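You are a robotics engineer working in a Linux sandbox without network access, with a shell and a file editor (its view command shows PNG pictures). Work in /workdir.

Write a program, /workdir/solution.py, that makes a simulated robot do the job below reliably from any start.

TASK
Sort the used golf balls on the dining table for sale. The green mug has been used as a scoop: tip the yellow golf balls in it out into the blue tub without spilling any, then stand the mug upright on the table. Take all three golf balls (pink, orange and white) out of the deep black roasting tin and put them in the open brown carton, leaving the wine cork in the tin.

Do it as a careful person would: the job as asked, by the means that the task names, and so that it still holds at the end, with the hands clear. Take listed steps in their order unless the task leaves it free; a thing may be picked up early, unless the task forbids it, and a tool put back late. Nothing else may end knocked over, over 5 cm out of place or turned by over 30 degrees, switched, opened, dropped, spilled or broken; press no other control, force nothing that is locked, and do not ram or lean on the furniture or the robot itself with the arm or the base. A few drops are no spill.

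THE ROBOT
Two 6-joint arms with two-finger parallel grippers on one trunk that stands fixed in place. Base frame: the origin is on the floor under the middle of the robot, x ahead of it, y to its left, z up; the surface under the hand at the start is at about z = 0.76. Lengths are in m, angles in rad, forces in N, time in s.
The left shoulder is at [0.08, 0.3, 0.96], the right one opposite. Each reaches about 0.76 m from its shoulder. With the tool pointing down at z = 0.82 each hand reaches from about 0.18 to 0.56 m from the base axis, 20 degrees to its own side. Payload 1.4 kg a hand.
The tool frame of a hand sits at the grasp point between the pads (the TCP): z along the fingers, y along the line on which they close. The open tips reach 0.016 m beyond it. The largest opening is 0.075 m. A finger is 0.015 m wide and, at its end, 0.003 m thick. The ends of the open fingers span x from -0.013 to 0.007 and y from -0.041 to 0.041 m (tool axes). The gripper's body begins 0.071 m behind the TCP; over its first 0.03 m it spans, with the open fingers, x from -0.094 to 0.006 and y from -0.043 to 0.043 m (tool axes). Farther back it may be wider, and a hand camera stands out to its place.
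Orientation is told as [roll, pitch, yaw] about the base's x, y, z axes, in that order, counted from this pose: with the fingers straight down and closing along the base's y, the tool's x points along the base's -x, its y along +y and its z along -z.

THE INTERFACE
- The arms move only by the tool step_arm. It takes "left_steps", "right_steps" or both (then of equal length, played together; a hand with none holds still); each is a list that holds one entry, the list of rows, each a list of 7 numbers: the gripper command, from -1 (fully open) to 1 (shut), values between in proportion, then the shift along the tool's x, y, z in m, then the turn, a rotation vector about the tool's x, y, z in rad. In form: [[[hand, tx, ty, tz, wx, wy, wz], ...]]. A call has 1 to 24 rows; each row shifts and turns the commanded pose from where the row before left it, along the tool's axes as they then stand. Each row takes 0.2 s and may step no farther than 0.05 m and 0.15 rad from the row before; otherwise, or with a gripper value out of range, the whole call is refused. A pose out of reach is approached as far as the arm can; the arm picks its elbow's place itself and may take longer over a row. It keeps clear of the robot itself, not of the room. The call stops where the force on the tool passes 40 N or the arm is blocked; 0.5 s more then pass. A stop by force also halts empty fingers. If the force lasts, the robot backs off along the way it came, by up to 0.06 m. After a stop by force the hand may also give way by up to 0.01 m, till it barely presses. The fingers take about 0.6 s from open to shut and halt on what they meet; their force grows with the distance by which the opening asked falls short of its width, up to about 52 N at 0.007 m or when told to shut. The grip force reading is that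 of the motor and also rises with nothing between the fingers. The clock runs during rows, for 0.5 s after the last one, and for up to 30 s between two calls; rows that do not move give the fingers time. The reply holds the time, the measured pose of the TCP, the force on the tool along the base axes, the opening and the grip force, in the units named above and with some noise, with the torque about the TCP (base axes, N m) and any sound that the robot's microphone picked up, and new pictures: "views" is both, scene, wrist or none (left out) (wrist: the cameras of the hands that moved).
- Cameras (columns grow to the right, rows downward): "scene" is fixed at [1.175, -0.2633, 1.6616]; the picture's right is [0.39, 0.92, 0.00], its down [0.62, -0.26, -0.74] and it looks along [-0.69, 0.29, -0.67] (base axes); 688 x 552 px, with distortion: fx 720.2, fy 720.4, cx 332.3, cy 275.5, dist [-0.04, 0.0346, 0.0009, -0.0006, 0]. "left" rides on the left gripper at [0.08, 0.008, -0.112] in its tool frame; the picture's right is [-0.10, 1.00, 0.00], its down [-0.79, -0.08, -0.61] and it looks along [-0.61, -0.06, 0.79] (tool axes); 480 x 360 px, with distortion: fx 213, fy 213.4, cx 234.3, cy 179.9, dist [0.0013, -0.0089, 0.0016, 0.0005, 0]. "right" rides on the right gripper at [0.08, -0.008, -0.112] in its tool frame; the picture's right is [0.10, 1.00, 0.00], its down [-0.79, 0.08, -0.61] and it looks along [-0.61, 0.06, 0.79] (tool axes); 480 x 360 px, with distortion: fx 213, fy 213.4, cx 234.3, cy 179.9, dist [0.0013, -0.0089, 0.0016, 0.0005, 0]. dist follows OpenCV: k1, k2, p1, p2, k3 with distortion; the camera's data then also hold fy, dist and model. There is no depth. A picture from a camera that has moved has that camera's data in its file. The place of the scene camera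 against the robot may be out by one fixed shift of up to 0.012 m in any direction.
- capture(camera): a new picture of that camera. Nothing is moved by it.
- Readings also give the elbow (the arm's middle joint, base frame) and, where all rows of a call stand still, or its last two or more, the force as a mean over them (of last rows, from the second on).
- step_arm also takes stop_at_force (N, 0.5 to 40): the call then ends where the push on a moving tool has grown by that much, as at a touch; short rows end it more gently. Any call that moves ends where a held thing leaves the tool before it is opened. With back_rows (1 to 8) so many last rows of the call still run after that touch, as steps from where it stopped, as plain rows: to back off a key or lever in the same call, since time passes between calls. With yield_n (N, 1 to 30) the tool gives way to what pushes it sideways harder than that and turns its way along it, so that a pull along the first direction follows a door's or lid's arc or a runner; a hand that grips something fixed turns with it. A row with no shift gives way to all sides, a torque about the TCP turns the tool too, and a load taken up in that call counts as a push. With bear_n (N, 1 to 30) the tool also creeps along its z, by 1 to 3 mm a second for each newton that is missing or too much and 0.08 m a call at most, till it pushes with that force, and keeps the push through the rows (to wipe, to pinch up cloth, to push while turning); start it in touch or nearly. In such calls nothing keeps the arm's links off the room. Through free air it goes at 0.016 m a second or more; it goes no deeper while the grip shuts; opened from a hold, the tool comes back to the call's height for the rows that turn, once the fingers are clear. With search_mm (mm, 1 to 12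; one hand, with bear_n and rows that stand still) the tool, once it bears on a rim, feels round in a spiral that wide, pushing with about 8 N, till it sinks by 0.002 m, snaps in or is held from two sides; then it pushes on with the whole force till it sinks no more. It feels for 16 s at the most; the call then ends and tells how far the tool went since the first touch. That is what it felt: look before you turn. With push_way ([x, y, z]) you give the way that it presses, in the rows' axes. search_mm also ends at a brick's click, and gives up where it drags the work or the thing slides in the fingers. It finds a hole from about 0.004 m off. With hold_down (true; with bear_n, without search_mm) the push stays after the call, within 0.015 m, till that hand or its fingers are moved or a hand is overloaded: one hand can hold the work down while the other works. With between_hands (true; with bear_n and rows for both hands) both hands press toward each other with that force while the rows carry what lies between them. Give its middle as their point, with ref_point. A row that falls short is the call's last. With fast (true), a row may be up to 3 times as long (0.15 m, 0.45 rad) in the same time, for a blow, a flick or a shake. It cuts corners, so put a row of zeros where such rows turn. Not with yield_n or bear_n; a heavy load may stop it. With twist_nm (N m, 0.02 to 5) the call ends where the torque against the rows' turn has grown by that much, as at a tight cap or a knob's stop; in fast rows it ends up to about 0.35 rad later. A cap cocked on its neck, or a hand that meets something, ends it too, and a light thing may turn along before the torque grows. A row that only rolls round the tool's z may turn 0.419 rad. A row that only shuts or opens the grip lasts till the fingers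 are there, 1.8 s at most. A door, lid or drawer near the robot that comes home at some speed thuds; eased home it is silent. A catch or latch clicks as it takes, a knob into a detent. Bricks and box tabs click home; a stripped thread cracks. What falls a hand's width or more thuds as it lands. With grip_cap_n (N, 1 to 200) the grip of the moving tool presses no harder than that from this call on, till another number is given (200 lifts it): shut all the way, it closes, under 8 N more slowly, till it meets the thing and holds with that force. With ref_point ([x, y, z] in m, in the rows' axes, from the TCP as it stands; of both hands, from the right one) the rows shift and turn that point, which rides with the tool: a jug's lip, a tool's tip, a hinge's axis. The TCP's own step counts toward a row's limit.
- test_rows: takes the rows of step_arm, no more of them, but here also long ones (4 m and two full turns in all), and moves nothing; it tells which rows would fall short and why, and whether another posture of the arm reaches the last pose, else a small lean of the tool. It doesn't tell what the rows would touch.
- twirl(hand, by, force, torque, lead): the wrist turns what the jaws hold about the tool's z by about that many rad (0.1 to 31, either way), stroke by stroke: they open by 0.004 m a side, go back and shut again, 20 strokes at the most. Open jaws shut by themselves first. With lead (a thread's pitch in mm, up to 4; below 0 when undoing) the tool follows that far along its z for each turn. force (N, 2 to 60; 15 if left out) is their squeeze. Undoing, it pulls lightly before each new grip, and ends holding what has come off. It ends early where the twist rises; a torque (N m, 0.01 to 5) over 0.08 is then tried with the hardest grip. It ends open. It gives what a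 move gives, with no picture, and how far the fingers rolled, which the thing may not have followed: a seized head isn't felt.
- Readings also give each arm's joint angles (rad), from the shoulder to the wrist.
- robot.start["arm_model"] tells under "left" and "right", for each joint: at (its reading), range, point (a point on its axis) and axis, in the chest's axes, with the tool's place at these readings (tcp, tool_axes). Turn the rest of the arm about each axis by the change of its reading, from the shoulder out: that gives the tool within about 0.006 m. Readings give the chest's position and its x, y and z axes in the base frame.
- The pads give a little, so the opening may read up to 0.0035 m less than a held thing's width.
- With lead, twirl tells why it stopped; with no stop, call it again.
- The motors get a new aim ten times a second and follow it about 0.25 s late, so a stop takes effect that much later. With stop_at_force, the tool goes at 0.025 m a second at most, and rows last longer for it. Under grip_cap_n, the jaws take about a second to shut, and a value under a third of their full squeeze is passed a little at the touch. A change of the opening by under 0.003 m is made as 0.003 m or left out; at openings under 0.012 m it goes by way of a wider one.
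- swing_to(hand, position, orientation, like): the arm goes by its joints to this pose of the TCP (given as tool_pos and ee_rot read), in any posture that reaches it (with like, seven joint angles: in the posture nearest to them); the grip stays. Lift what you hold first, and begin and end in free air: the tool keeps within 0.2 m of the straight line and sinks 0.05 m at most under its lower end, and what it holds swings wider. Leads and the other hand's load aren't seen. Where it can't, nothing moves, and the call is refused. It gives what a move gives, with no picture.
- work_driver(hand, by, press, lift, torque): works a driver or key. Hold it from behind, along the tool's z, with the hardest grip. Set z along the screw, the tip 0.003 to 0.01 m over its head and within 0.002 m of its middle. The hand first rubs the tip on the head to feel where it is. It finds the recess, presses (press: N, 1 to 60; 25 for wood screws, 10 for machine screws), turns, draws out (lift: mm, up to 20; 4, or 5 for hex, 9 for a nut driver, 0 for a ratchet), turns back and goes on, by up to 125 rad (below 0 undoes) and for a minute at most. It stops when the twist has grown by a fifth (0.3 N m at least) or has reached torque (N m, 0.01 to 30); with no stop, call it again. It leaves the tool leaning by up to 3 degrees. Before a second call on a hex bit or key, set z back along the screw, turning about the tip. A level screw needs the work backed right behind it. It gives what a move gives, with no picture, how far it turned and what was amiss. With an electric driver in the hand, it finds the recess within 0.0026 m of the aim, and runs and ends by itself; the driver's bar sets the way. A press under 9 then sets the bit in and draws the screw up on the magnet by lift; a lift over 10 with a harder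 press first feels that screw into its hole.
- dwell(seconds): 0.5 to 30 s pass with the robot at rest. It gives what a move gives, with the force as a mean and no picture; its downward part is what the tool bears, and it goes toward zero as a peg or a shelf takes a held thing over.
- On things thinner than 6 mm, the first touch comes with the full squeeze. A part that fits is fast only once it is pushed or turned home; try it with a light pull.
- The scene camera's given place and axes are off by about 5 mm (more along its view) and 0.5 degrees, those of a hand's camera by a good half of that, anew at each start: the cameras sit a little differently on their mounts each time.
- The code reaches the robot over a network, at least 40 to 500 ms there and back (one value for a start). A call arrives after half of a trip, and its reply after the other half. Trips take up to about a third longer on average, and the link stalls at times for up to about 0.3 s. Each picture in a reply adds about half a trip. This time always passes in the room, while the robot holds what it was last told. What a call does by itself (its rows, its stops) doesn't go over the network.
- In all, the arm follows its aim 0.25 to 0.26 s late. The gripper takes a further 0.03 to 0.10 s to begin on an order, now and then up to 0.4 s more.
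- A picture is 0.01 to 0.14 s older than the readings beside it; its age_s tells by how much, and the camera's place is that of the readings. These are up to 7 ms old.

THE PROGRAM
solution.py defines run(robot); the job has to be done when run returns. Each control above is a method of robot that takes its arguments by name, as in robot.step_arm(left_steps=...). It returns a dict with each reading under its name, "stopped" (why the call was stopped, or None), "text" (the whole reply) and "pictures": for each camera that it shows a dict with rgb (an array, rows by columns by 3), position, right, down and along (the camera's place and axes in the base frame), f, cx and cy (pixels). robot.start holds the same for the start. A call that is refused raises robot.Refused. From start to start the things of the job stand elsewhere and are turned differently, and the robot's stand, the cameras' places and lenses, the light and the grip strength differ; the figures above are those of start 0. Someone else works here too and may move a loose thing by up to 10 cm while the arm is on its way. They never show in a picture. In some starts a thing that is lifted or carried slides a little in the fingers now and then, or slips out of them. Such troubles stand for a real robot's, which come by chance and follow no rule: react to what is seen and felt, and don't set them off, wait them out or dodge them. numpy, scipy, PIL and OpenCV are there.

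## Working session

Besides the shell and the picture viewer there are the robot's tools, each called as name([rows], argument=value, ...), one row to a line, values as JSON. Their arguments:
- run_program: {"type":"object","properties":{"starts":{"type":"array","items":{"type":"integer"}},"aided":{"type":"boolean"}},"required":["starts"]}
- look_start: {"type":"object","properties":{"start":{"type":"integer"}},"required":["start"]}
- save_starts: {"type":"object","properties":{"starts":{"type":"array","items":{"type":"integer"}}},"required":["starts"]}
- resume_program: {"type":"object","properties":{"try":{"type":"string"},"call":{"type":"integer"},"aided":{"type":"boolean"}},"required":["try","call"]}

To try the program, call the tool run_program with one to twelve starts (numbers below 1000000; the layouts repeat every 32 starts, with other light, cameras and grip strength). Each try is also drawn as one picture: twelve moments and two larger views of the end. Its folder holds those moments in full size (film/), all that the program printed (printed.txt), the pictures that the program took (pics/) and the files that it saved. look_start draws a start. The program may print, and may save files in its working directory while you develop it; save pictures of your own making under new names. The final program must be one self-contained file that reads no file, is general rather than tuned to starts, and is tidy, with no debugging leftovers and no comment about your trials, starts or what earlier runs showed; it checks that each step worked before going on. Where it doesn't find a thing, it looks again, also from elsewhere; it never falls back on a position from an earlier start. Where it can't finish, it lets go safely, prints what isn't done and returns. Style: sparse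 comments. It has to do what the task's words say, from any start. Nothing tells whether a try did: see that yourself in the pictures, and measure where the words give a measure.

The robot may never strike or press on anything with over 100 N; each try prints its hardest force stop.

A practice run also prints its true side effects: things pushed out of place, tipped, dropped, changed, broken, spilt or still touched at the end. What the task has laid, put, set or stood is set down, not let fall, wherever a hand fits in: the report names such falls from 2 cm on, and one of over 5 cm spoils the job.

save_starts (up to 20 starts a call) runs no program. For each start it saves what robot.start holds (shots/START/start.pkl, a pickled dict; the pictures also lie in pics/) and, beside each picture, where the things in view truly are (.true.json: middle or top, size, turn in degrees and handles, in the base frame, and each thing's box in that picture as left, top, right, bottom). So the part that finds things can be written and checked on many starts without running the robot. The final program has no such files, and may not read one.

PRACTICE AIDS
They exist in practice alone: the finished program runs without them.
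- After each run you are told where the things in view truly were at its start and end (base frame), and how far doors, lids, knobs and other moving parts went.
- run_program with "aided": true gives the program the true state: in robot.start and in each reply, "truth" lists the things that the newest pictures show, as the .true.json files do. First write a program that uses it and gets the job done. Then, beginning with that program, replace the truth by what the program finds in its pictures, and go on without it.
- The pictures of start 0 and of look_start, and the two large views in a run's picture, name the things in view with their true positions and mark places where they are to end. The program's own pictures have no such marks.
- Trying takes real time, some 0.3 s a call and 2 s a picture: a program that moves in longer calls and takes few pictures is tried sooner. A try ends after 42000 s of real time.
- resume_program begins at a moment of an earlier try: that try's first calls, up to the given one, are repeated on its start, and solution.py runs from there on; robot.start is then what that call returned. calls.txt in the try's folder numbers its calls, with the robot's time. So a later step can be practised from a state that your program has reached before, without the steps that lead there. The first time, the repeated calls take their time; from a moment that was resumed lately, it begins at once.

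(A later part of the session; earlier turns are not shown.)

```bash
cd /workdir/dev; cat p2_vision.py
```

```text
# ---------------------------------------------------------------- pictures

class View:
    """One picture with its camera; a hand's picture also knows what the hand hides."""

    def __init__(self, picture, tool=None, opening=OPENING):
        self.rgb = picture["rgb"].astype(np.float32)
        self.h, self.w = self.rgb.shape[:2]
        self.eye = np.array(picture["position"], float)
        self.axes = np.array([picture["right"], picture["down"], picture["along"]], float)
        self.f = np.array([picture["f"], picture.get("fy", picture["f"])], float)
        self.c = np.array([picture["cx"], picture["cy"]], float)
        self.dist = np.array(picture.get("dist", np.zeros(5)), float)
        self.tool = tool
        self.sway = 1e-4 if tool is None else 0.05  # how far the camera may lean unbeknown, in rad
        self.hidden = np.zeros((self.h, self.w), np.uint8)
        self.layers = {}
        if tool is not None:
            self.hide_hand(opening)

    def hide_hand(self, opening):
        finger = np.array([[0.006, 0, 0.017], [-0.011, 0, 0.017], [0.006, 0.003, 0.017], [0.008, 0, -0.06],
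                           [-0.09, 0, -0.06], [0.008, 0.03, -0.054], [0.008, 0.03, -0.075]])
        body = [[x, y, z] for x in (-0.09, 0.006) for y in (-0.06, 0.06) for z in (-0.064, -0.11)]
        for part in (body, *[(finger + [0, opening / 2, 0]) * [1, s, 1] for s in (-1, 1)]):
            self.hidden |= self.region(self.tool @ part)
        self.hidden = cv2.dilate(self.hidden, cv2.getStructuringElement(cv2.MORPH_ELLIPSE, (11, 11)))

    def without(self, *bodies):
        """The same picture, less what these convex bodies hide."""
        other = copy.copy(self)
        for body in bodies:
            other.hidden = other.hidden | cv2.dilate(self.region(body), np.ones((7, 7), np.uint8))
        return other

    def within(self, mouth):
        """The same picture, as far as it shows through an opening."""
        other = copy.copy(self)
        other.hidden = self.hidden | (1 - self.region(mouth))
        return other

    def moved(self, by, sway):
        """The same picture, taken from a corrected place."""
        other = copy.copy(self)
        other.eye, other.axes, other.tool, other.sway = by @ self.eye, self.axes @ by.R.T, by @ self.tool, sway
        return other

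    def project(self, points):
        v = (np.asarray(points, float) - self.eye) @ self.axes.T
        xy = v[..., :2] / np.maximum(v[..., 2:], 0.005)
        r2 = np.minimum((xy ** 2).sum(-1, keepdims=True), 2.5)
        k1, k2, p1, p2, k3 = self.dist
        skew = np.array([p2, p1])
        xy = xy * (1 + r2 * (k1 + r2 * (k2 + r2 * k3)) + 2 * np.clip(xy @ skew, -0.01, 0.01)[..., None]) + r2 * skew
        return xy * self.f + self.c

    def rays(self, uv):
        K = np.array([[self.f[0], 0, self.c[0]], [0, self.f[1], self.c[1]], [0, 0, 1]])
        xy = cv2.undistortPoints(np.asarray(uv, float).reshape(-1, 1, 2), K, self.dist).reshape(-1, 2)
        return unit(np.c_[xy, np.ones(len(xy))] @ self.axes)

    def at_height(self, uv, z):
        d = self.rays(uv)
        return self.eye + d * ((z - self.eye[2]) / np.minimum(d[:, 2], -1e-3))[:, None]

    def pixels_per_m(self, point):
        return self.f[0] / max((point - self.eye) @ self.axes[2], 0.02)

    def sample(self, layer, uv):
        flat = np.clip(uv.reshape(-1, 2), -1e4, 1e4)
        return ndimage.map_coordinates(layer, flat.T[::-1], order=1, mode="nearest").reshape(uv.shape[:-1])

    def shows(self, uv):
        u, v = np.moveaxis(np.clip(uv, -9, 9999).round().astype(int), -1, 0)
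        inside = (u > 0) & (v > 0) & (u < self.w - 1) & (v < self.h - 1)
        return inside & (self.hidden[v.clip(0, self.h - 1), u.clip(0, self.w - 1)] == 0)

    def region(self, points):
        mask = np.zeros((self.h, self.w), np.uint8)
        uv = np.clip(self.project(points), -3000, 3000)
        cv2.fillConvexPoly(mask, cv2.convexHull((uv * 8).round().astype(np.int32)), 1, shift=3)
        return mask

    def layer(self, name):
        """How strongly each pixel has a colour, in grey levels."""
        if name not in self.layers:
            r, g, b = cv2.split(cv2.GaussianBlur(self.rgb, (0, 0), 0.7))
            self.layers[name] = LAYERS[name](r, g, b)
        return self.layers[name]

    def mask(self, name, slack=0.0):
        share, least = MASKS[name]
        level = self.layer(name)
        return ((level > (share - slack) * self.layer("light")) & (level > least)).astype(np.uint8)

    def blobs(self, mask, least=12):
        n, labels, stats, middles = cv2.connectedComponentsWithStats(mask.astype(np.uint8))
        order = [i for i in np.argsort(-stats[:, 4]) if i > 0 and stats[i, 4] >= least]
        return [(labels == i, stats[i, 4], middles[i]) for i in order[:25]]


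LAYERS = {
    "light": lambda r, g, b: np.maximum(np.maximum(r, g), b),
    "grey": lambda r, g, b: (r + g + b) / 3,
    "red": lambda r, g, b: r,
    "warm": lambda r, g, b: r - b,
    "green": lambda r, g, b: np.minimum(g - r, g - b),
    "blue": lambda r, g, b: np.minimum(b - r, 2 * (b - g)),
    "yellow": lambda r, g, b: np.minimum(r, g) - b - np.abs(r - g),
    "orange": lambda r, g, b: np.minimum(r - g, 3 * (g - b) + 0.1 * r),
    "pink": lambda r, g, b: np.minimum(r - g, 3 * (b - g) + 0.45 * r),
    "black": lambda r, g, b: np.maximum(np.clip((34 - np.maximum(r, b)) / 16, 0, 1), 0.8 * (b < 110) * (b > r) * (b < 1.4 * g)),
    "white": lambda r, g, b: np.minimum(np.minimum(r, g), b) - 0.4 * np.maximum(r - b, 0),
}
MASKS = {"green": (0.17, 9), "blue": (0.38, 18), "yellow": (0.42, 18), "orange": (0.42, 30), "pink": (0.27, 16),
         "white": (0.68, 60)}  # least share of the brightness, and least level


def rim_of_hull(view, points, spacing=4.0):
    """Points along the outline of a convex body in a picture, and the outline's outward normals."""
    uv = view.project(points)
    order = cv2.convexHull(uv.astype(np.float32), returnPoints=False).ravel()
    return along_path(view, points[np.r_[order, order[0]]], uv.mean(0), spacing)


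def along_path(view, path, inside, spacing=4.0):
    uv = view.project(path)
    step = np.diff(uv, axis=0)
    length = np.minimum(np.linalg.norm(step, axis=1), 500) + 1e-6
    s = np.r_[0, np.cumsum(length)]
    at = np.linspace(0, s[-1], int(np.clip(s[-1] / spacing, 12, 200)) + 1)[:-1] + 1e-7
    i = np.searchsorted(s, at) - 1
    points = path[i] + ((at - s[i]) / length[i])[:, None] * (path[i + 1] - path[i])
    normals = unit(step[i] @ np.array([[0, 1], [-1, 0]]))
    return points, normals * np.sign(((uv[i] - inside) * normals).sum(1, keepdims=True))


def colour_step(name):
    def strength(view, lines):
        level = view.sample(view.layer(name), lines)
        light = view.sample(view.layer("light"), lines)
        drop = -np.gradient(level, axis=1) * 2
        coloured = np.roll(level / (light + 10), 5, axis=1) > 0.6 * MASKS[name][0]
        return drop * coloured / 6
    return strength


def fit_edges(view, model, place, start, spread, reaches=(16, 10, 6, 4, 3, 3)):
    """Moves a model's parameters till its edges lie on the picture's.

    Returns the parameters, the share of its visible edges that were met, and the share that is visible.
    """
    start, spread = np.array(start, float), np.array(spread, float)
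    x = start.copy()
    met = seen = 0.0
    for reach in reaches:
        pose = place(x)
        points, normals = zip(*[edges(view, pose) for edges, _ in model])
        cuts = np.cumsum([len(p) for p in points])[:-1]
        points, normals = np.vstack(points), np.vstack(normals)
        local, uv = pose.inv() @ points, view.project(points)
        offsets = np.arange(-reach - 3, reach + 3.1, 0.5)
        lines = uv[:, None] + offsets[:, None] * normals[:, None]
        score = np.vstack([strength(view, part) for (_, strength), part in zip(model, np.split(lines, cuts))])
        score *= view.shows(lines) * (np.abs(offsets) <= reach)
        best = np.argmax(score * np.exp(-0.5 * (offsets / reach) ** 2), axis=1).clip(1, len(offsets) - 2)
        lo, mid, hi = (score[np.arange(len(uv)), best + k] for k in (-1, 0, 1))
        shift = offsets[best] + 0.25 * np.clip((hi - lo) / np.maximum(2 * mid - lo - hi, 1e-6), -1, 1)
        visible = view.shows(uv + 2 * normals) & view.shows(uv - 2 * normals)
        weight = np.clip(mid, 0, 1) * (mid > 0.4) * visible * view.shows(uv + (shift + 1.5)[:, None] * normals)
        if (weight > 0).sum() < 8:
            return x, 0.0, visible.mean()
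        target = (uv * normals).sum(1) + shift

        def miss(y):
            return (view.project(place(y) @ local) * normals).sum(1) - target

        for _ in range(3):
            e = miss(x)
            J = np.stack([(miss(x + 0.01 * d) - e) / 0.01 for d in np.diag(spread)], axis=1)
            w = weight / (1 + (e / (0.25 * reach)) ** 2) / (0.3 * reach) ** 2
            x = x - spread * np.linalg.solve(J.T @ (J * w[:, None]) + np.eye(len(x)), J.T @ (w * e) + (x - start) / spread)
        met = ((np.abs(miss(x)) < 1.5) & (weight > 0)).sum() / max(visible.sum(), 1)
        seen = visible.mean()
    return x, met, seen


def any_step(view, lines):
    change = sum(np.gradient(view.sample(view.layer(name), lines), axis=1) ** 2 for name in ("grey", "warm", "green"))
    return 2 * np.sqrt(change) / (2.5 + 0.025 * view.sample(view.layer("light"), lines))


def dark_step(view, lines):
    light = view.sample(view.layer("light"), lines)
    return 2 * np.gradient(light, axis=1) / 6 * (np.roll(light, 5, axis=1) < 30)


def card_step(view, lines):
    """The step up from a carton's shaded inside to its lit rim."""
    red = view.sample(view.layer("red"), lines)
    brown = np.roll(view.sample(view.layer("warm"), lines) > 0.25 * red + 3, 4, axis=1)
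    return 2 * np.gradient(red, axis=1) / (2 + 0.02 * red) * brown


def card_border(view, lines):
    red = view.sample(view.layer("red"), lines)
    return any_step(view, lines) * np.roll(view.sample(view.layer("warm"), lines) > 0.2 * red + 3, 4, axis=1)


def mug_edges(view, pose, with_handle=True):
    """The border of the mug's green outside."""
    eye = pose.inv() @ view.eye
    body, handle = pose @ mug_body(), pose @ mug_handle()
    points, normals = rim_of_hull(view, body)
    keep = cv2.dilate(view.region(handle), np.ones((5, 5), np.uint8)).astype(np.float32)
    keep = (view.sample(keep, view.project(points)) < 0.5) | (not with_handle)
    parts = []
    if eye[2] > MUG_H:
        keep &= (pose.inv() @ points)[:, 2] < MUG_H - 0.004
        t = bearing(eye) + np.linspace(-0.9, 0.9, 25) * np.arccos(min(MUG_R / np.hypot(*eye[:2]), 1))
        lip = pose @ np.c_[(MUG_R - 0.001) * np.cos(t), (MUG_R - 0.001) * np.sin(t), 0 * t + MUG_H]
        parts.append(along_path(view, lip, view.project(pose @ [0, 0, -0.05])))
    parts.append((points[keep], normals[keep]))
    points, normals = rim_of_hull(view, handle, 2.5)
    keep = cv2.dilate(view.region(body), np.ones((5, 5), np.uint8)).astype(np.float32)
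    keep = (view.sample(keep, view.project(points)) < 0.5) & with_handle
    parts.append((points[keep], normals[keep]))
    return np.vstack([p for p, _ in parts]), np.vstack([n for _, n in parts])


def box_body(box):
    return np.vstack([outline(box, 0.002, 0.001), outline(box, box[2])])


def box_edges(box, above=0.0):
    """A box's outline above a share of its height; lower down, labels and mirroring walls may blur it."""
    def edges(view, pose):
        points, normals = rim_of_hull(view, pose @ box_body(box))
        keep = (pose.inv() @ points)[:, 2] > above * box[2]
        return points[keep], normals[keep]
    return edges


def carton_edges(view, pose):
    rim = pose @ outline(CARTON, CARTON[2], 0.003)
    return along_path(view, np.vstack([rim, rim[:1]]), view.project(rim.mean(0)))


def ball_edges(view, pose):
    sight = pose.p - view.eye
    sine = BALL_R / np.linalg.norm(sight)
    a = unit(np.cross(sight, view.axes[0]))
    disc = ring(BALL_R * np.sqrt(1 - sine ** 2), -BALL_R * sine) @ np.array([a, np.cross(unit(sight), a), unit(sight)])
    return along_path(view, pose.p + np.vstack([disc, disc[:1]]), view.project(pose.p), 2.5)


def on_table(view):
    """Places a thing by x, y, z, yaw and the two angles by which the hand leans unbeknown to its motors."""
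    pivot = view.eye if view.tool is None else view.tool.p

    def place(x):
        back = rot([-x[4], -x[5], 0.0])
        return Pose(pivot + back @ (x[:3] - pivot), back @ about_z(x[3]))
    return place
```

```bash
cd /workdir/dev; cat p3_find.py; cat devlog.py; cat build.sh
```

```text
# ---------------------------------------------------------------- finding things

MODELS = {  # each thing's edges, and how they look
    "mug": [(mug_edges, colour_step("green"))],
    "mug body": [(lambda view, pose: mug_edges(view, pose, False), colour_step("green"))],
    "tub": [(box_edges(TUB, 0.3), colour_step("blue"))],
    "carton": [(carton_edges, card_step), (box_edges(CARTON), card_border)],
    "tin": [(box_edges(TIN, 0.3), dark_step)],
    "ball": [(ball_edges, any_step)],
}


class Sighting:
    """A thing's pose on the table, its pose as the leaning camera sees it, and the shares of its edges that fit and show."""

    def __init__(self, view, x, met, seen):
        self.pose, self.lean, self.apparent = Pose(x[:3], about_z(x[3])), x[4:], on_table(view)(x)
        self.met, self.seen = met, seen


def in_zone(p, margin=0.0):
    return 0.28 - margin < p[0] < 0.76 + margin and abs(p[1]) < 0.55 + margin


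def fit_standing(view, model, pose, turn=0.2, lean=(0.0, 0.0)):
    height, reaches = (0.001, (8, 6, 4, 3, 3)) if view.tool is None else (0.006, (18, 12, 8, 5, 3, 3))
    start = [*pose.p[:2], TABLE, pose.yaw, *lean]
    spread = [0.02, 0.02, height, turn, view.sway, view.sway]
    return Sighting(view, *fit_edges(view, MODELS[model], on_table(view), start, spread, reaches))


def fit_again(view, model, pose):
    """Fits a thing at or close to the place where it was."""
    best = fit_standing(view, model, pose, 0.1)
    for shift in ring(0.01, 0.0, 5):
        if best.met < 0.78:
            best = max(best, fit_standing(view, model, pose.shifted(shift), 0.1), key=lambda s: s.met)
    return best


def overlap(view, mask, body, pose, mouth=None):
    drawn = view.region(pose @ body) & (1 - view.hidden)
    if mouth is not None and view.eye[2] > TABLE + mouth[0, 2]:
        drawn &= 1 - view.region(pose @ mouth)
    return cv2.countNonZero(drawn & mask) / max(cv2.countNonZero(drawn | mask), 1)


def climb(score, x, steps):
    x, best = np.array(x, float), score(x)
    for scale in (1.0, 0.5, 0.25):
        for _ in range(6):
            tries = [x + sign * scale * d for d in np.diag(steps) for sign in (-1, 1)]
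            values = [score(t) for t in tries]
            if max(values) <= best:
                break
            x, best = tries[int(np.argmax(values))], max(values)
    return x, best


def blob_poses(view, mask, body, size, height, yaws, near, mouth=None):
    """Rough poses of the blobs that could be the thing, best first."""
    found = []
    for blob, area, middle in view.blobs(mask & (1 - view.hidden), 60):
        p = view.at_height(middle, TABLE + height)[0]
        share = area / (size * view.pixels_per_m(p)) ** 2
        if not in_zone(p, 0.03) or not 0.1 < share < 4 or (near is not None and apart(p, near) > 0.2):
            continue
        blob = blob.astype(np.uint8)

        def score(x):
            return overlap(view, blob, body, standing(*x), mouth)
        x = max(([p[0], p[1], yaw] for yaw in yaws), key=score)
        x, _ = climb(score, x, [0.016, 0.016, 0.2])
        x, value = climb(score, max(([x[0], x[1], x[2] + yaw] for yaw in yaws), key=score), [0.006, 0.006, 0.15])
        found.append((value, standing(*x)))
    return [pose for value, pose in sorted(found, key=lambda f: -f[0]) if value > 0.35][:3]


def best_of(sightings, met=0.55, seen=0.35):
    good = [s for s in sightings if s.met > met and s.seen > seen and in_zone(s.pose.p)]
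    return max(good, key=lambda s: s.met + 0.5 * s.seen, default=None)


def find_mug(view, near=None):
    """The upright mug; its x axis points along the handle."""
    green = view.mask("green")
    filled = cv2.morphologyEx(green, cv2.MORPH_CLOSE, np.ones((3, 3), np.uint8))
    found = []
    for pose in blob_poses(view, filled, mug_body()[::3], 0.075, 0.04, [0.0], near, ring(MUG_R - 0.003, MUG_H, 16)):
        body = fit_standing(view, "mug body", pose)
        level = np.clip(view.layer("green") / (view.layer("light") + 10), 0, 0.15)
        clear = 1.0 - cv2.dilate(view.region(body.apparent @ mug_body()), np.ones((3, 3), np.uint8))
        scores = []
        yaws = rad(np.arange(0, 360, 4))
        for yaw in yaws:
            turned = body.apparent @ standing(0, 0, yaw - body.pose.yaw, 0)
            uv = view.project(turned @ np.vstack([HANDLE, (HANDLE[1:] + HANDLE[:-1]) / 2]))
            scores.append(((view.sample(level, uv) - 0.05) * view.sample(clear, uv) * view.shows(uv)).sum())
        scores = ndimage.gaussian_filter1d(np.array(scores), 1, mode="wrap") - 0.01 * np.cos(yaws)
        pose = standing(*body.pose.p[:2], yaws[np.argmax(scores)])
        found.append(fit_standing(view, "mug", pose, lean=body.lean))
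    return best_of(found)


def find_tub(view, near=None):
    poses = blob_poses(view, view.mask("blue"), box_body(TUB), 0.13, 0.03, rad([0, 22, 45, 67]), near)
    return best_of(fit_standing(view, "tub", pose) for pose in poses)


def top_view(view, z, cell):
    """The picture laid flat on the plane at z, where it shows that plane, and the cells' places."""
    x, y = np.meshgrid(np.arange(0.2, 0.88, cell), np.arange(-0.62, 0.62, cell), indexing="ij")
    uv = view.project(np.stack([x, y, np.full_like(x, z)], -1))
    maps = np.clip(uv, -9, 9999).astype(np.float32)
    flat = cv2.remap(cv2.GaussianBlur(view.rgb, (0, 0), 0.6), maps[..., 0], maps[..., 1], cv2.INTER_LINEAR)
    return flat, view.shows(uv).astype(np.float32), x, y


def stencil(cell, yaw, inside):
    """A kernel over the cells whose places in a frame turned by yaw are inside."""
    k = np.arange(-int(0.2 / cell), int(0.2 / cell) + 1) * cell
    x, y = np.meshgrid(k, k, indexing="ij")
    kernel = inside(x * np.cos(yaw) + y * np.sin(yaw), y * np.cos(yaw) - x * np.sin(yaw)).astype(np.float32)
    return kernel / kernel.sum()


def peaks(scores, yaws, x, y, near, count):
    best, which = np.max(scores, axis=0), np.argmax(scores, axis=0)
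    best[(x < 0.3) | (x > 0.67) | (np.abs(y) > 0.5)] = -9
    if near is not None:
        best[np.hypot(x - near[0], y - near[1]) > 0.16] = -9
    poses = []
    for _ in range(count):
        i = np.unravel_index(np.argmax(best), best.shape)
        poses.append((best[i], standing(x[i], y[i], yaws[which[i]])))
        best[np.hypot(x - x[i], y - y[i]) < 0.015] = -9
    return poses


def find_tin(view, near=None):
    cell, yaws = 0.005, rad(np.arange(-90, 90, 7.5))
    flat, shown, x, y = top_view(view, TABLE + 0.6 * TIN[2], cell)
    black = (LAYERS["black"](*cv2.split(flat)) - 0.4) * shown
    a, b = TIN[0] / 2, TIN[1] / 2
    scores = []
    for yaw in yaws:
        inner = stencil(cell, yaw, lambda u, v: (abs(u) < a) & (abs(v) < b))
        outer = stencil(cell, yaw, lambda u, v: (abs(u) < a + 0.04) & (abs(v) < b + 0.04) & ((abs(u) > a) | (abs(v) > b)))
        scores.append(cv2.filter2D(black, -1, inner - 0.3 * outer, borderType=cv2.BORDER_CONSTANT))
    (value, pose), = peaks(scores, yaws, x, y, near, 1)
    if value < 0.15:
        return None
    around = view.region(pose @ np.vstack([ring(0.22, 0, 16), ring(0.22, TIN[2], 16)])) & (1 - view.hidden)
    around &= view.layer("black") > 0.5

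    def score(t):
        return overlap(view, around, box_body(TIN), standing(*t))
    rough = [climb(score, [*pose.p[:2], pose.yaw + turn], [0.016, 0.016, 0.15]) for turn in rad([0, 45, 90, 135])]
    return best_of(fit_standing(view, "tin", standing(*at)) for at, share in rough if share > 0.45)


def find_carton(view, near=None):
    cell, yaws = 0.003, rad(np.arange(-90, 90, 6))
    flat, shown, x, y = top_view(view, TABLE + CARTON[2], cell)
    r, g, b = cv2.split(np.log(cv2.GaussianBlur(flat, (0, 0), 1.0) + 6))
    woody = (r - g > 0.08) & (r - g < 0.55) & (g - b > 0.1) & (g > 3.2) & (shown > 0)
    if not woody.any():
        return None
    depth = (g - b) - 0.5 * g
    brown = (np.clip((depth - np.percentile(depth[woody], 40)) / 0.5, 0, 1) * woody - 0.3) * shown
    red = np.log(flat[..., 0] + 10)
    slope = [np.clip(d / 0.05, -2, 2) * cv2.erode(shown, np.ones((3, 3))) for d in np.gradient(red)]
    a, c = CARTON[0] / 2 - 0.003, CARTON[1] / 2 - 0.003
    scores = []
    for yaw in yaws:
        score = 2 * cv2.filter2D(brown, -1, stencil(cell, yaw, lambda u, v: (abs(u) < a) & (abs(v) < c)))
        for k in range(4):
            out, half = (a, c) if k % 2 == 0 else (c, a)
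            side = yaw + k * np.pi / 2
            rise = np.clip(slope[0] * np.cos(side) + slope[1] * np.sin(side), 0, 1).astype(np.float32)
            score += 0.4 * cv2.filter2D(rise, -1, stencil(cell, side, lambda u, v: (abs(u - out) < 0.004) & (abs(v) < half)))
        scores.append(score)
    found = [fit_again(view, "carton", pose) for value, pose in peaks(scores, yaws, x, y, near, 2) if value > 0.6]
    return best_of(found, met=0.56, seen=0.5)


def fit_ball(view, p):
    """A ball's middle from its outline; the farther off it is, the more its height is taken as known."""
    reaches = [max(BALL_R * view.pixels_per_m(p) * k, 2.0) for k in (0.35, 0.25, 0.15, 0.1, 0.08)]
    spread = [0.02, 0.02, 0.001 if view.tool is None else 0.02]
    fitted, met, seen = fit_edges(view, MODELS["ball"], lambda x: Pose(x, np.eye(3)), p, spread, reaches)
    if abs(fitted[2] - p[2]) > 0.035:
        return fitted, 0.0, seen
    trust = 1 / (1 + (np.linalg.norm(fitted - view.eye) / 0.2) ** 4)
    return trust * fitted + (1 - trust) * view.at_height(view.project(fitted), p[2])[0], met, seen


def ball_flaws(view, colour, mask, p):
    """How far a ball's disc falls short of having this colour and of standing out from what is round it."""
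    middle, edge = view.project(p), view.project(ball_edges(view, Pose(p, np.eye(3)))[0])
    *discs, around = (middle + k * (edge - middle) for k in (0.2, 0.4, 0.6, 0.8, 1.22))
    disc = np.vstack(discs)[view.shows(np.vstack(discs))]
    inside, shown = view.sample(mask, disc) > 0, view.shows(discs[-1]) & view.shows(around)
    if inside.sum() <= 0.45 * len(disc) or shown.mean() < 0.25:
        return 9.0
    light = view.sample(view.layer("light"), disc[inside])
    if colour != max(HOMES, key=lambda c: np.median(view.sample(view.layer(c), disc[inside]) / light) - MASKS[c][0]):
        return 9.0
    inner, outer = (view.sample(view.layer(colour), uv[shown]) for uv in (discs[-1], around))
    return 0.5 * (1 - inside.mean()) + 0.8 * np.mean(inner < 1.1 * outer + 12)


def find_balls(view, colour, near=None, within=0.2, doubt=0.6):
    """The middles of the balls of a colour that lie at about the table's height, best first."""
    found = []
    for slack in (0.0, 0.07, 0.14):
        mask = cv2.morphologyEx(view.mask(colour, slack), cv2.MORPH_CLOSE, np.ones((3, 3), np.uint8)) & (1 - view.hidden)
        depth = cv2.distanceTransform(ndimage.binary_fill_holes(mask).astype(np.uint8), cv2.DIST_L2, 5)
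        depth = cv2.GaussianBlur(depth, (0, 0), 1)
        v, u = np.nonzero((depth == ndimage.maximum_filter(depth, 7)) & (depth > 1.5))
        for i in np.argsort(-depth[v, u])[:200]:
            p = view.at_height([u[i], v[i]], TABLE + BALL_R + 0.003)[0]
            if not in_zone(p) or (near is not None and apart(p, near) > within):
                continue
            if not 0.35 < depth[v[i], u[i]] / (BALL_R * view.pixels_per_m(p)) < 1.45:
                continue
            if any(apart(p, q) < 0.02 and flaws < 0.3 for flaws, q in found):
                continue
            p, met, seen = fit_ball(view, p)
            flaws = (1 - met) + ball_flaws(view, colour, mask, p) + 0.2 * (1 - seen) + 0.5 * slack
            if flaws < doubt * (0.75 if colour == "white" else 1.0) and seen > 0.3:
                found.append((flaws, p))
    found = [p for _, p in sorted(found, key=lambda f: f[0])]
    return [p for i, p in enumerate(found) if all(apart(p, q) > 0.03 for q in found[:i])]


def find_cork(view, tin):
    r, g, b = cv2.split(cv2.GaussianBlur(view.rgb, (0, 0), 1))
    size = int(0.045 * view.pixels_per_m(tin.p)) | 1
    raised = cv2.morphologyEx(r, cv2.MORPH_TOPHAT, np.ones((size, size), np.uint8))
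    tan = (r - b > 0.2 * r) & (r - g > 0.08 * r) & (r - g < 0.4 * r) & (g > b) & (raised > 18)
    mask = tan & (view.region(tin @ outline(TIN, TIN[2], 0.006)) > view.hidden)
    for _, area, middle in view.blobs(cv2.morphologyEx(mask.astype(np.uint8), cv2.MORPH_OPEN, np.ones((4, 4)))):
        p = view.at_height(middle, TABLE + CORK_H / 2)[0]
        if 0.25 < area / (2 * CORK_R * CORK_H * view.pixels_per_m(p) ** 2) < 1.6:
            return p
    return None


def stretch(view, places):
    """By what factor the scene camera's given place makes the boxes seem too large."""
    heights = [fit_edges(view, MODELS[name], on_table(view), [*pose.p, pose.yaw, 0, 0], [0.1] * 4 + [view.sway] * 2, (3, 3, 2, 2))[0][2]
               for name, pose in places.items() if name != "mug"]
    return 1 + np.clip((np.median(heights or [TABLE]) - TABLE) / (view.eye[2] - TABLE), -0.04, 0.04)


def locate(view, things):
    """The move of the camera that lays the edges of all these things on the picture's, or None."""
    things = [(model, pose) for model, pose in things if unit(pose.p - view.eye) @ view.axes[2] > 0.5]
    if len(things) < 3:
        return None
    scene = [(lambda _, world, drawn=edges(view, pose): (world @ drawn[0], drawn[1]), strength)
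             for model, pose in things for edges, strength in MODELS[model]]
    weights = np.array([0.5 if model == "ball" else 1.0 for model, _ in things])

    def place(x):
        return Pose(view.tool.p + x[:3] - rot(x[3:]) @ view.tool.p, rot(x[3:]))

    def fit(start, reaches):
        return fit_edges(view, scene, place, start, [0.012] * 3 + [0.06] * 3, reaches)

    def matches(x):
        """How many things fit, and how many are in sight."""
        met, seen = np.transpose([fit_edges(view, MODELS[model], lambda _: place(x) @ pose, [0], [1], (3,))[1:] for model, pose in things])
        return weights @ (met * np.minimum(2 * seen, 1)), weights @ np.minimum(2 * seen, 1), x

    fits = []
    for width in range(3 if view.sway > 0.02 else 1):
        turns = [t for t in itertools.product(range(-2, 3), range(-2, 3), range(-1, 2)) if max(map(abs, t)) == width]
        rough = sorted((fit([0, 0, 0, *0.07 * np.array(t)], (20, 14, 9, 6)) for t in turns), key=lambda f: -f[1])
        fits += [matches(fit(x, (9, 6, 4, 3, 3))[0]) for x, _, _ in rough[:5]]
        fitting, in_sight, x = max(fits, key=lambda f: f[0])
        if fitting > 0.75 * in_sight:
            break
    return place(x).inv() if fitting > max(1.8, 0.45 * in_sight) else None


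def tub_stays(view, tub):
    """Whether the blue that shows round the tub's place lies within its outline, however little of it shows."""
    blue = (view.layer("blue") > 0.5 * view.layer("light") + 15) & (view.region(tub @ ring(0.2, 0.02)) > view.hidden)
    inside = view.region(tub @ np.vstack([outline(TUB, z, -0.012) for z in (0.0, TUB[2])]))
    return (blue > inside).sum() < 0.025 * inside.sum()


def mug_in_hand(view, guess):
    """The mug's pose in the tool frame, if its wall is between the fingers, and the share of its edges that fit."""
    green = max(view.blobs(view.mask("green") & (1 - view.hidden)), key=lambda blob: blob[1], default=None)
    if green is None:
        return guess, 0.0
    blob, body = green[0].astype(np.uint8), mug_body()[::3]
    tries = [Pose(np.zeros(3), rot([0, pitch, 0])) @ guess @ standing(0, 0, 0, -slid)
             for pitch in rad([-30, -15, 0, 15, 30]) for slid in (0.0, 0.01, 0.02, 0.03)]
    best = (guess, 0.0)
    for held in [guess, *sorted(tries, key=lambda t: -overlap(view, blob, body, view.tool @ t))[:4]]:
        def place(x):
            return view.tool @ Pose(x[:3], rot(x[3:])) @ held
        spread = [0.01, 0.005, 0.01, 0.15, 0.15, 0.15]
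        x, met, seen = fit_edges(view, MODELS["mug"], place, np.zeros(6), spread, (24, 16, 10, 6, 4, 3, 3))
        if seen > 0.4 and met > best[1]:
            best = (view.tool.inv() @ place(x), met)
        if best[1] > 0.85:
            break
    return best


def mug_contents(view, mug):
    """The side, counted from the handle, on which the mug's top ball leans on the wall; None if no ball shows."""
    mug = fit_standing(view, "mug", mug, 0.05).apparent
    view = view.within(mug @ ring(MUG_R - 0.004, MUG_H))
    yellow = view.mask("yellow", 0.1) & (1 - view.hidden)
    if yellow.sum() < 0.015 * (1 - view.hidden).sum():
        return None
    bright = yellow & (view.layer("light") > 0.6 * np.percentile(view.layer("light")[yellow > 0], 80))
    return max(rad(np.arange(0, 360, 10)), key=lambda side: overlap(view, bright, ball_points(0.0135 * heading(side) + 0.062 * UP), mug))




import pickle, traceback, time
np.set_printoptions(precision=4,suppress=True,linewidth=200)
class Spy:
    def __init__(s,robot):
        s.r=robot; s.t={}; s.start=robot.start; s.Refused=robot.Refused; s.log=[('start',{},robot.start)]; s.truth=robot.start.get('truth')
    def __getattr__(s,n):
        f=getattr(s.r,n)
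        def call(**kw):
            t=time.time()
            try: o=f(**kw)
            except s.Refused as e:
                s.log.append((n,kw,{'refused':str(e)})); raise
            s.log.append((n,kw,o)); s.t[n]=s.t.get(n,0)+time.time()-t
            if o.get('stopped'): print('   STOPPED',len(s.log)-1,o['stopped'])
            if o.get('heard'): print('   heard',len(s.log)-1,o['heard'])
            return o
        return call
    def dump(s): pickle.dump(s.log,open('log.pkl','wb'))
_run=run
def run(robot):
    spy=Spy(robot); t=time.time()
    try: _run(spy)
    except Exception: print(traceback.format_exc()[-700:])
    print('calls',len(spy.log),'real %.0f'%(time.time()-t),{k:round(v) for k,v in spy.t.items()})
    spy.dump()
#!/bin/bash
cd /workdir/dev
cat p[0-9]_*.py > lib.py
cat lib.py ${1:-} > ../solution.py
```

```bash
cd /workdir/dev; ls -d /workdir/runs/025* 2>/dev/null || ls /workdir; cat t57.py; cat rp.py; cat tm.py; cat t56.py
```

```text
/workdir/runs/025_start1025
/workdir/runs/025_start1026
/workdir/runs/025_start1028
/workdir/runs/025_start1033
/workdir/runs/025_start1035
/workdir/runs/025_start1039
/workdir/runs/025_start1043
/workdir/runs/025_start1046
/workdir/runs/025_start1047
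/workdir/runs/025_start1050
/workdir/runs/025_start1051
/workdir/runs/025_start1055
from rp import *
from multiprocessing import Pool
import io,contextlib
def one(d):
    cv2.setNumThreads(1)
    log=load(d); r=Replay(log); out=[]; last={}
    sj=lib.Arm.set_jaws; fb=lib.find_balls
    def f(v,c,*a,**k):
        o=fb(v,c,*a,**k)
        if o and v.tool is not None: last['b']=((v.tool.inv()@o[0])*1e3).round().astype(int).tolist()
        return o
    def g(a,opening,rest=3,**k):
        if k.get('grip_cap_n')==30 or (a.holds_ball() and opening>0):
            b=a.nominal(a.goal_q+a.bias)[0].p-a.nominal(a.goal_q)[0].p
            out.append('%s z%.0f cal%+.0f lag%+.0f bias%s F%.0f %s'%('P' if opening==0 else 'R',(a.reading.p[2]-TABLE)*1e3,(a.tool.p-a.reading.p)[2]*1e3,(a.tool.p-a.goal.p)[2]*1e3,str((b*1e3).round().astype(int).tolist()).replace(' ',''),a.reply[a.side+'_force'][2],str(last['b']).replace(' ','') if opening==0 else ''))
            if len(out)==6 or (d.endswith('1025')): raise Done
        return sj(a,opening,rest,**k)
    lib.Arm.set_jaws=g; lib.find_balls=f
    try:
        with contextlib.redirect_stdout(io.StringIO()): lib.run(r)
    except Done: pass
    lib.Arm.set_jaws=sj; lib.find_balls=fb
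    return d[9:]+'  '+' | '.join(out[::2])+'\n      '+' | '.join(out[1::2])
with Pool(2) as p:
    for s in p.imap(one,sys.argv[1:]): print(s)
# offline replay of a logged run with instrumented finders
from dv import *
import os; LOOSE=os.environ.get('LOOSE')
class Done(BaseException): pass
class Replay:
    class Refused(Exception): pass
    def __init__(s,log): s.log=log; s.i=0; s.start=log[0][2]; s.truth=s.start.get('truth')
    def __getattr__(s,n):
        def call(**kw):
            s.i+=1
            if s.i>=len(s.log): raise Done
            m,k,o=s.log[s.i]
            if LOOSE:
                if n!='capture': s.i-=1; j=s.i+1; 
                if n!='capture':
                    while j<len(s.log) and s.log[j][0]!='capture': j+=1
                    s.i=j-1
                    while s.log[j-1][0]=='capture': j-=1
                    return s.log[j-1][2]
                while s.i<len(s.log) and s.log[s.i][0]!='capture': s.i+=1
                if s.i>=len(s.log): raise Done
                m,k,o=s.log[s.i]
            if m!=n or k.get('camera')!=kw.get('camera') or set(k)!=set(kw): print('diverged at',s.i,m,n); raise Done
            if 'refused' in o: raise s.Refused(o['refused'])
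            if o.get('pictures') and 'truth' in o: s.truth=o['truth']
            return o
        return call
def load(d): return pickle.load(open(f'/workdir/runs/{d}/log.pkl','rb'))
def views(log):
    st={}
    for i,(n,kw,o) in enumerate(log):
        if 'left_tool_pos' in o: st=o
        for k,p in (o.get('pictures') or {}).items():
            yield i,k,(View(p) if k=='scene' else View(p,toolpose(st,k),st[k+'_grip_width'])),o.get('truth')
NAMES={'mug':'mug','tub':'clean-ball tub','carton':'sale carton','tin':'roasting tin'}
def terr(r,name,s):
    try: m=tpose(r.truth,NAMES[name]); return f"err {((s.pose.p-m.p)*1e3).round(0)} {np.degrees(wrap(s.pose.yaw-m.yaw,np.pi/2)):.1f}"
    except Exception: return f'at {s.pose.p.round(3)}'
def sight(r,name,s): return 'NONE' if s is None else f"{terr(r,name,s)} met {s.met:.2f} seen {s.seen:.2f} lean {np.degrees(s.lean).round(1)}"
if __name__=='__main__':
  orig={k:getattr(lib,k) for k in dir(lib)}; F=dict(lib.FINDERS); LEARN=lib.Arm.learn
  for d in sys.argv[1:]:
    print('##',d); r=Replay(load(d)); depth=[0]
    def wrapf(f,show):
        def g(*a,**k):
            depth[0]+=1
            try: o=f(*a,**k)
            finally: depth[0]-=1
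            if depth[0]==0 and not (k.get('doubt') or (isinstance(a[0],View) and a[0].tool is None and r.i and not os.environ.get('ALL'))): print(r.i,show(o,*a,**k))
            return o
        return g
    for name in F:
        lib.FINDERS[name]=wrapf(F[name],lambda o,*a,name=name,**k:f'{name} {sight(r,name,o)}'); setattr(lib,'find_'+name,lib.FINDERS[name])
    lib.fit_again=wrapf(orig['fit_again'],lambda o,v,e,*a,**k:'refit '+e+' '+sight(r,e.split()[0],o))
    lib.fit_standing=wrapf(orig['fit_standing'],lambda o,v,e,*a,**k:'fit '+e+' '+sight(r,e.split()[0],o))
    def berr(p):
        T=[np.array(t['centre']) for t in r.truth or [] if 'golf' in t['name']]
        return ((p-min(T,key=lambda c:np.linalg.norm(c-p)))*1e3).round(0) if T else p.round(3)
    lib.find_balls=wrapf(orig['find_balls'],lambda o,v,c,*a,**k:f'{c} '+' '.join(str(berr(p)) for p in o)+(f' in tool {((v.tool.inv()@o[0])*1e3).round(1)}' if o and v.tool is not None else ''))
    lib.mug_in_hand=wrapf(orig['mug_in_hand'],lambda o,v,g:f'in hand met {o[1]:.2f} tcp in mug {(o[0].inv().p*1e3).round(1)} side {np.degrees(bearing(o[0].inv().p)):.0f} tilt {np.degrees(np.arccos((v.tool@o[0]).R[2,2])):.1f} z {((v.tool@o[0]).p[2]-TABLE)*1e3:.1f} '+(f'd {((o[0].p-g.p)*1e3).round(1)} {np.degrees(rotvec(o[0].R@g.R.T)).round(1)}' if o[0] else ''))
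    lib.plan_ball=wrapf(orig['plan_ball'],lambda o,*a,**k:f'plan {o[0].p.round(3)} yaw {np.degrees(wrap(o[0].yaw+np.pi)):.0f} lean {np.degrees(np.arccos(min(-o[0].R[2,2],1))):.0f} room {o[1]:.3f}' if o[0] else 'no plan')
    lib.locate=wrapf(orig['locate'],lambda o,v,t:f'locate '+(f'{((o@v.tool.p-v.tool.p)*1e3).round()} {np.degrees(rotvec(o.R)).round(1)}' if o else 'NONE'))
    def learn(a,*pairs):
        LEARN(a,*pairs); print(r.i,a.side,'learn',np.degrees(a.errors[:6]).round(1),(a.errors[6:]*1e3).round(0),'res',[int(1e3*np.linalg.norm(a.forward(q)[0]@x-k,axis=1).max()) for q,x,k in a.marks])
    lib.Arm.learn=learn
    lib.find_cork=wrapf(orig['find_cork'],lambda o,*a:f"cork {o if o is None else [((o-t['centre'])*1e3).round() for t in r.truth or [] if 'cork' in t['name']]}")
    lib.mug_contents=wrapf(orig['mug_contents'],lambda o,*a:f'contents {o and np.degrees(o)}')
    try: lib.run(r)
    except Done: pass
    except lib.Trouble as e: print('Trouble',e)
def unpk(vd):
    v=View.__new__(View); v.__dict__.update(vd); v.tool=Pose(*vd['tool']); v.rgb=v.rgb.astype('float32'); v.layers={}; return v
# compact timeline: mug poses, carton/tin/cork moves, stops, sounds, widths while holding
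from dv import *
for d in sys.argv[1:]:
    log=pickle.load(open(f'/workdir/runs/{d}/log.pkl','rb')); last={}; out=[]; w={'left':None,'right':None}
    for i,(n,kw,o) in enumerate(log):
        if 'refused' in o: out.append(f'{i} REFUSED'); continue
        if o.get('stopped'): out.append(f"{i} STOP {o['stopped'][:60]}")
        if o.get('heard'): out.append(f"{i} HEARD {o['heard']}")
        for s in w:
            if s+'_steps' in kw:
                shut=kw[s+'_steps'][0][-1][0]>.9; x=o[s+'_grip_width']
                if shut and (w[s] is None or abs(x-w[s])>.0006): out.append(f'{i} {s[0]}w {x*1e3:.1f}'); w[s]=x
                if not shut: w[s]=None
        if o.get('pictures') and 'truth' in o:
            for t in o['truth']:
                if t['name'] in('mug','clean-ball tub','sale carton','roasting tin','wine cork'):
                    v=np.r_[np.array(t['centre'])*1e3,t['yaw'],t['tilt']]
                    if t['name'] in last and np.abs(v-last[t['name']]).max()>2.5: out.append(f"{i} {t['name'].split()[-1]} {' '.join(str(int(a)) for a in v)}")
                    if t['name'] not in last or np.abs(v-last[t['name']]).max()>2.5: last[t['name']]=v
    print('##',d,' | '.join(out))
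from rp import *
d,side,a,b=sys.argv[1],sys.argv[2],int(sys.argv[3]),int(sys.argv[4])
log=load(d); A=Arm(Fake(log[0][2]),side); aim=A.aim
for i,(n,kw,o) in enumerate(log):
    if n=='step_arm' and side+'_steps' in kw:
        P=[]
        for r in kw[side+'_steps'][0]: aim=aim@Pose(r[1:4],rot(r[4:7])); P.append(aim)
        A.read(o)
        if a<=i<=b:
            print(i,o['clock'],'rows',[tuple((p.p*1e3-[0,0,760]).round().astype(int).tolist()) for p in P],'\n    read',(A.reading.p*1e3-[0,0,760]).round(),o[side+'_force'],A.q.round(2),A.width)
        if o['stopped']: aim=A.tool
```

```bash
cd /workdir/dev; timeout 570 python3 t57.py $(cd ../runs; ls -d 025_*) 2>&1 | cut -c1-260
```

```text
1025  P z20 cal+15 lag+5 bias[1,0,-17] F11 [-3,1,6]
      
1026  P z31 cal-2 lag-2 bias[0,1,2] F-0 [-5,1,4] | P z35 cal-3 lag-0 bias[0,0,0] F2 [-1,-1,6] | P z35 cal-6 lag-2 bias[0,0,3] F0 [-3,0,3]
      R z42 cal-7 lag-1 bias[1,-1,-3] F-0  | R z45 cal-8 lag+1 bias[2,0,-1] F1  | R z45 cal-6 lag+2 bias[3,1,1] F0 
1028  P z26 cal+4 lag+0 bias[2,0,1] F2 [13,-3,72] | P z28 cal+4 lag-1 bias[1,1,0] F1 [-7,-2,3] | P z24 cal+5 lag+0 bias[0,0,1] F-0 [-7,-2,5]
      R z30 cal+7 lag+1 bias[1,1,0] F2  | R z39 cal+6 lag+2 bias[1,1,1] F2  | R z33 cal+6 lag+1 bias[1,0,0] F0 
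1033  P z26 cal+3 lag-1 bias[1,-1,-2] F1 [-5,0,5] | P z28 cal+3 lag+1 bias[1,-2,5] F-1 [-4,0,6] | P z26 cal+4 lag-0 bias[1,0,-1] F-0 [-2,0,4]
      R z28 cal+4 lag-1 bias[0,-1,-3] F2  | R z35 cal+3 lag+2 bias[-1,0,0] F1  | R z30 cal+3 lag-5 bias[0,-1,-3] F-2 
1035  P z27 cal+3 lag-0 bias[0,0,0] F1 [-6,-1,6] | P z25 cal+4 lag-1 bias[1,1,3] F-1 [-6,-3,5] | P z25 cal+6 lag+1 bias[-1,-2,-1] F0 [-2,-1,6]
      R z33 cal+6 lag+2 bias[0,0,0] F1  | R z33 cal+6 lag+1 bias[2,-1,-1] F2  | R z30 cal+5 lag+4 bias[0,1,-2] F-0 
1039  P z27 cal+4 lag+1 bias[1,-1,1] F1 [18,-1,70] | P z26 cal+5 lag+0 bias[1,-1,-1] F2 [-4,0,5] | P z24 cal+4 lag-2 bias[1,-1,-1] F1 [-5,-1,4]
      R z30 cal+3 lag+1 bias[1,-1,-1] F1  | R z35 cal+5 lag+1 bias[1,1,-2] F1  | R z32 cal+5 lag-3 bias[1,0,-2] F-1 
1043  P z34 cal-7 lag-1 bias[0,0,0] F2 [-3,-1,4] | P z37 cal-9 lag-0 bias[1,0,-1] F1 [-3,-1,6] | P z38 cal-13 lag-1 bias[1,0,-1] F2 [-1,0,4]
      R z45 cal-13 lag-0 bias[1,1,-2] F2  | R z43 cal-14 lag+2 bias[0,0,-1] F1  | R z42 cal-12 lag+0 bias[0,-1,-1] F2 
1046  P z33 cal-3 lag+0 bias[0,0,0] F1 [-5,0,5] | P z35 cal-4 lag+1 bias[2,0,-1] F1 [-3,-2,6] | P z33 cal-6 lag+0 bias[4,1,7] F-2 [-3,-2,4]
      R z43 cal-5 lag+2 bias[1,-1,1] F1  | R z40 cal-6 lag-0 bias[1,0,-2] F1  | R z36 cal-5 lag+1 bias[1,2,-2] F3 
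1047  P z30 cal-0 lag-1 bias[0,0,0] F2 [17,-1,69] | P z34 cal+1 lag+1 bias[1,0,1] F-2 [-5,0,5] | P z32 cal-2 lag-0 bias[0,1,-1] F-2 [-4,0,4]
      R z43 cal-1 lag+1 bias[1,0,0] F0  | R z37 cal-0 lag-3 bias[1,-1,-2] F1  | R z42 cal-0 lag-0 bias[1,-1,1] F1 
1050  P z25 cal+6 lag-1 bias[0,0,0] F2 [9,-3,73] | P z28 cal+8 lag+0 bias[1,0,-1] F3 [-5,-2,5] | P z29 cal+5 lag+1 bias[2,-1,0] F1 [-4,-2,5]
      R z28 cal+5 lag+2 bias[1,0,0] F2  | R z29 cal+6 lag+13 bias[-2,3,-14] F7  | R z34 cal+7 lag+2 bias[-1,1,-5] F2 
1051  P z29 cal-0 lag-1 bias[0,0,1] F3 [15,0,69] | P z31 cal+1 lag+1 bias[1,0,1] F2 [-3,0,6] | P z34 cal-3 lag+2 bias[1,0,4] F-2 [-4,-1,5]
      R z39 cal-1 lag+1 bias[1,2,-1] F0  | R z37 cal+0 lag-1 bias[0,0,-1] F-2  | R z41 cal+0 lag+1 bias[3,-1,2] F2 
1055  P z29 cal-0 lag+0 bias[0,0,0] F1 [-5,-2,6] | P z30 cal-1 lag+0 bias[0,1,-1] F2 [-2,-2,6] | P z32 cal-4 lag+1 bias[4,-2,3] F-1 [-1,0,5]
      R z39 cal-3 lag+2 bias[-1,-2,2] F1  | R z38 cal-2 lag+0 bias[1,1,-1] F1  | R z33 cal-1 lag+2 bias[0,0,0] F1 
```

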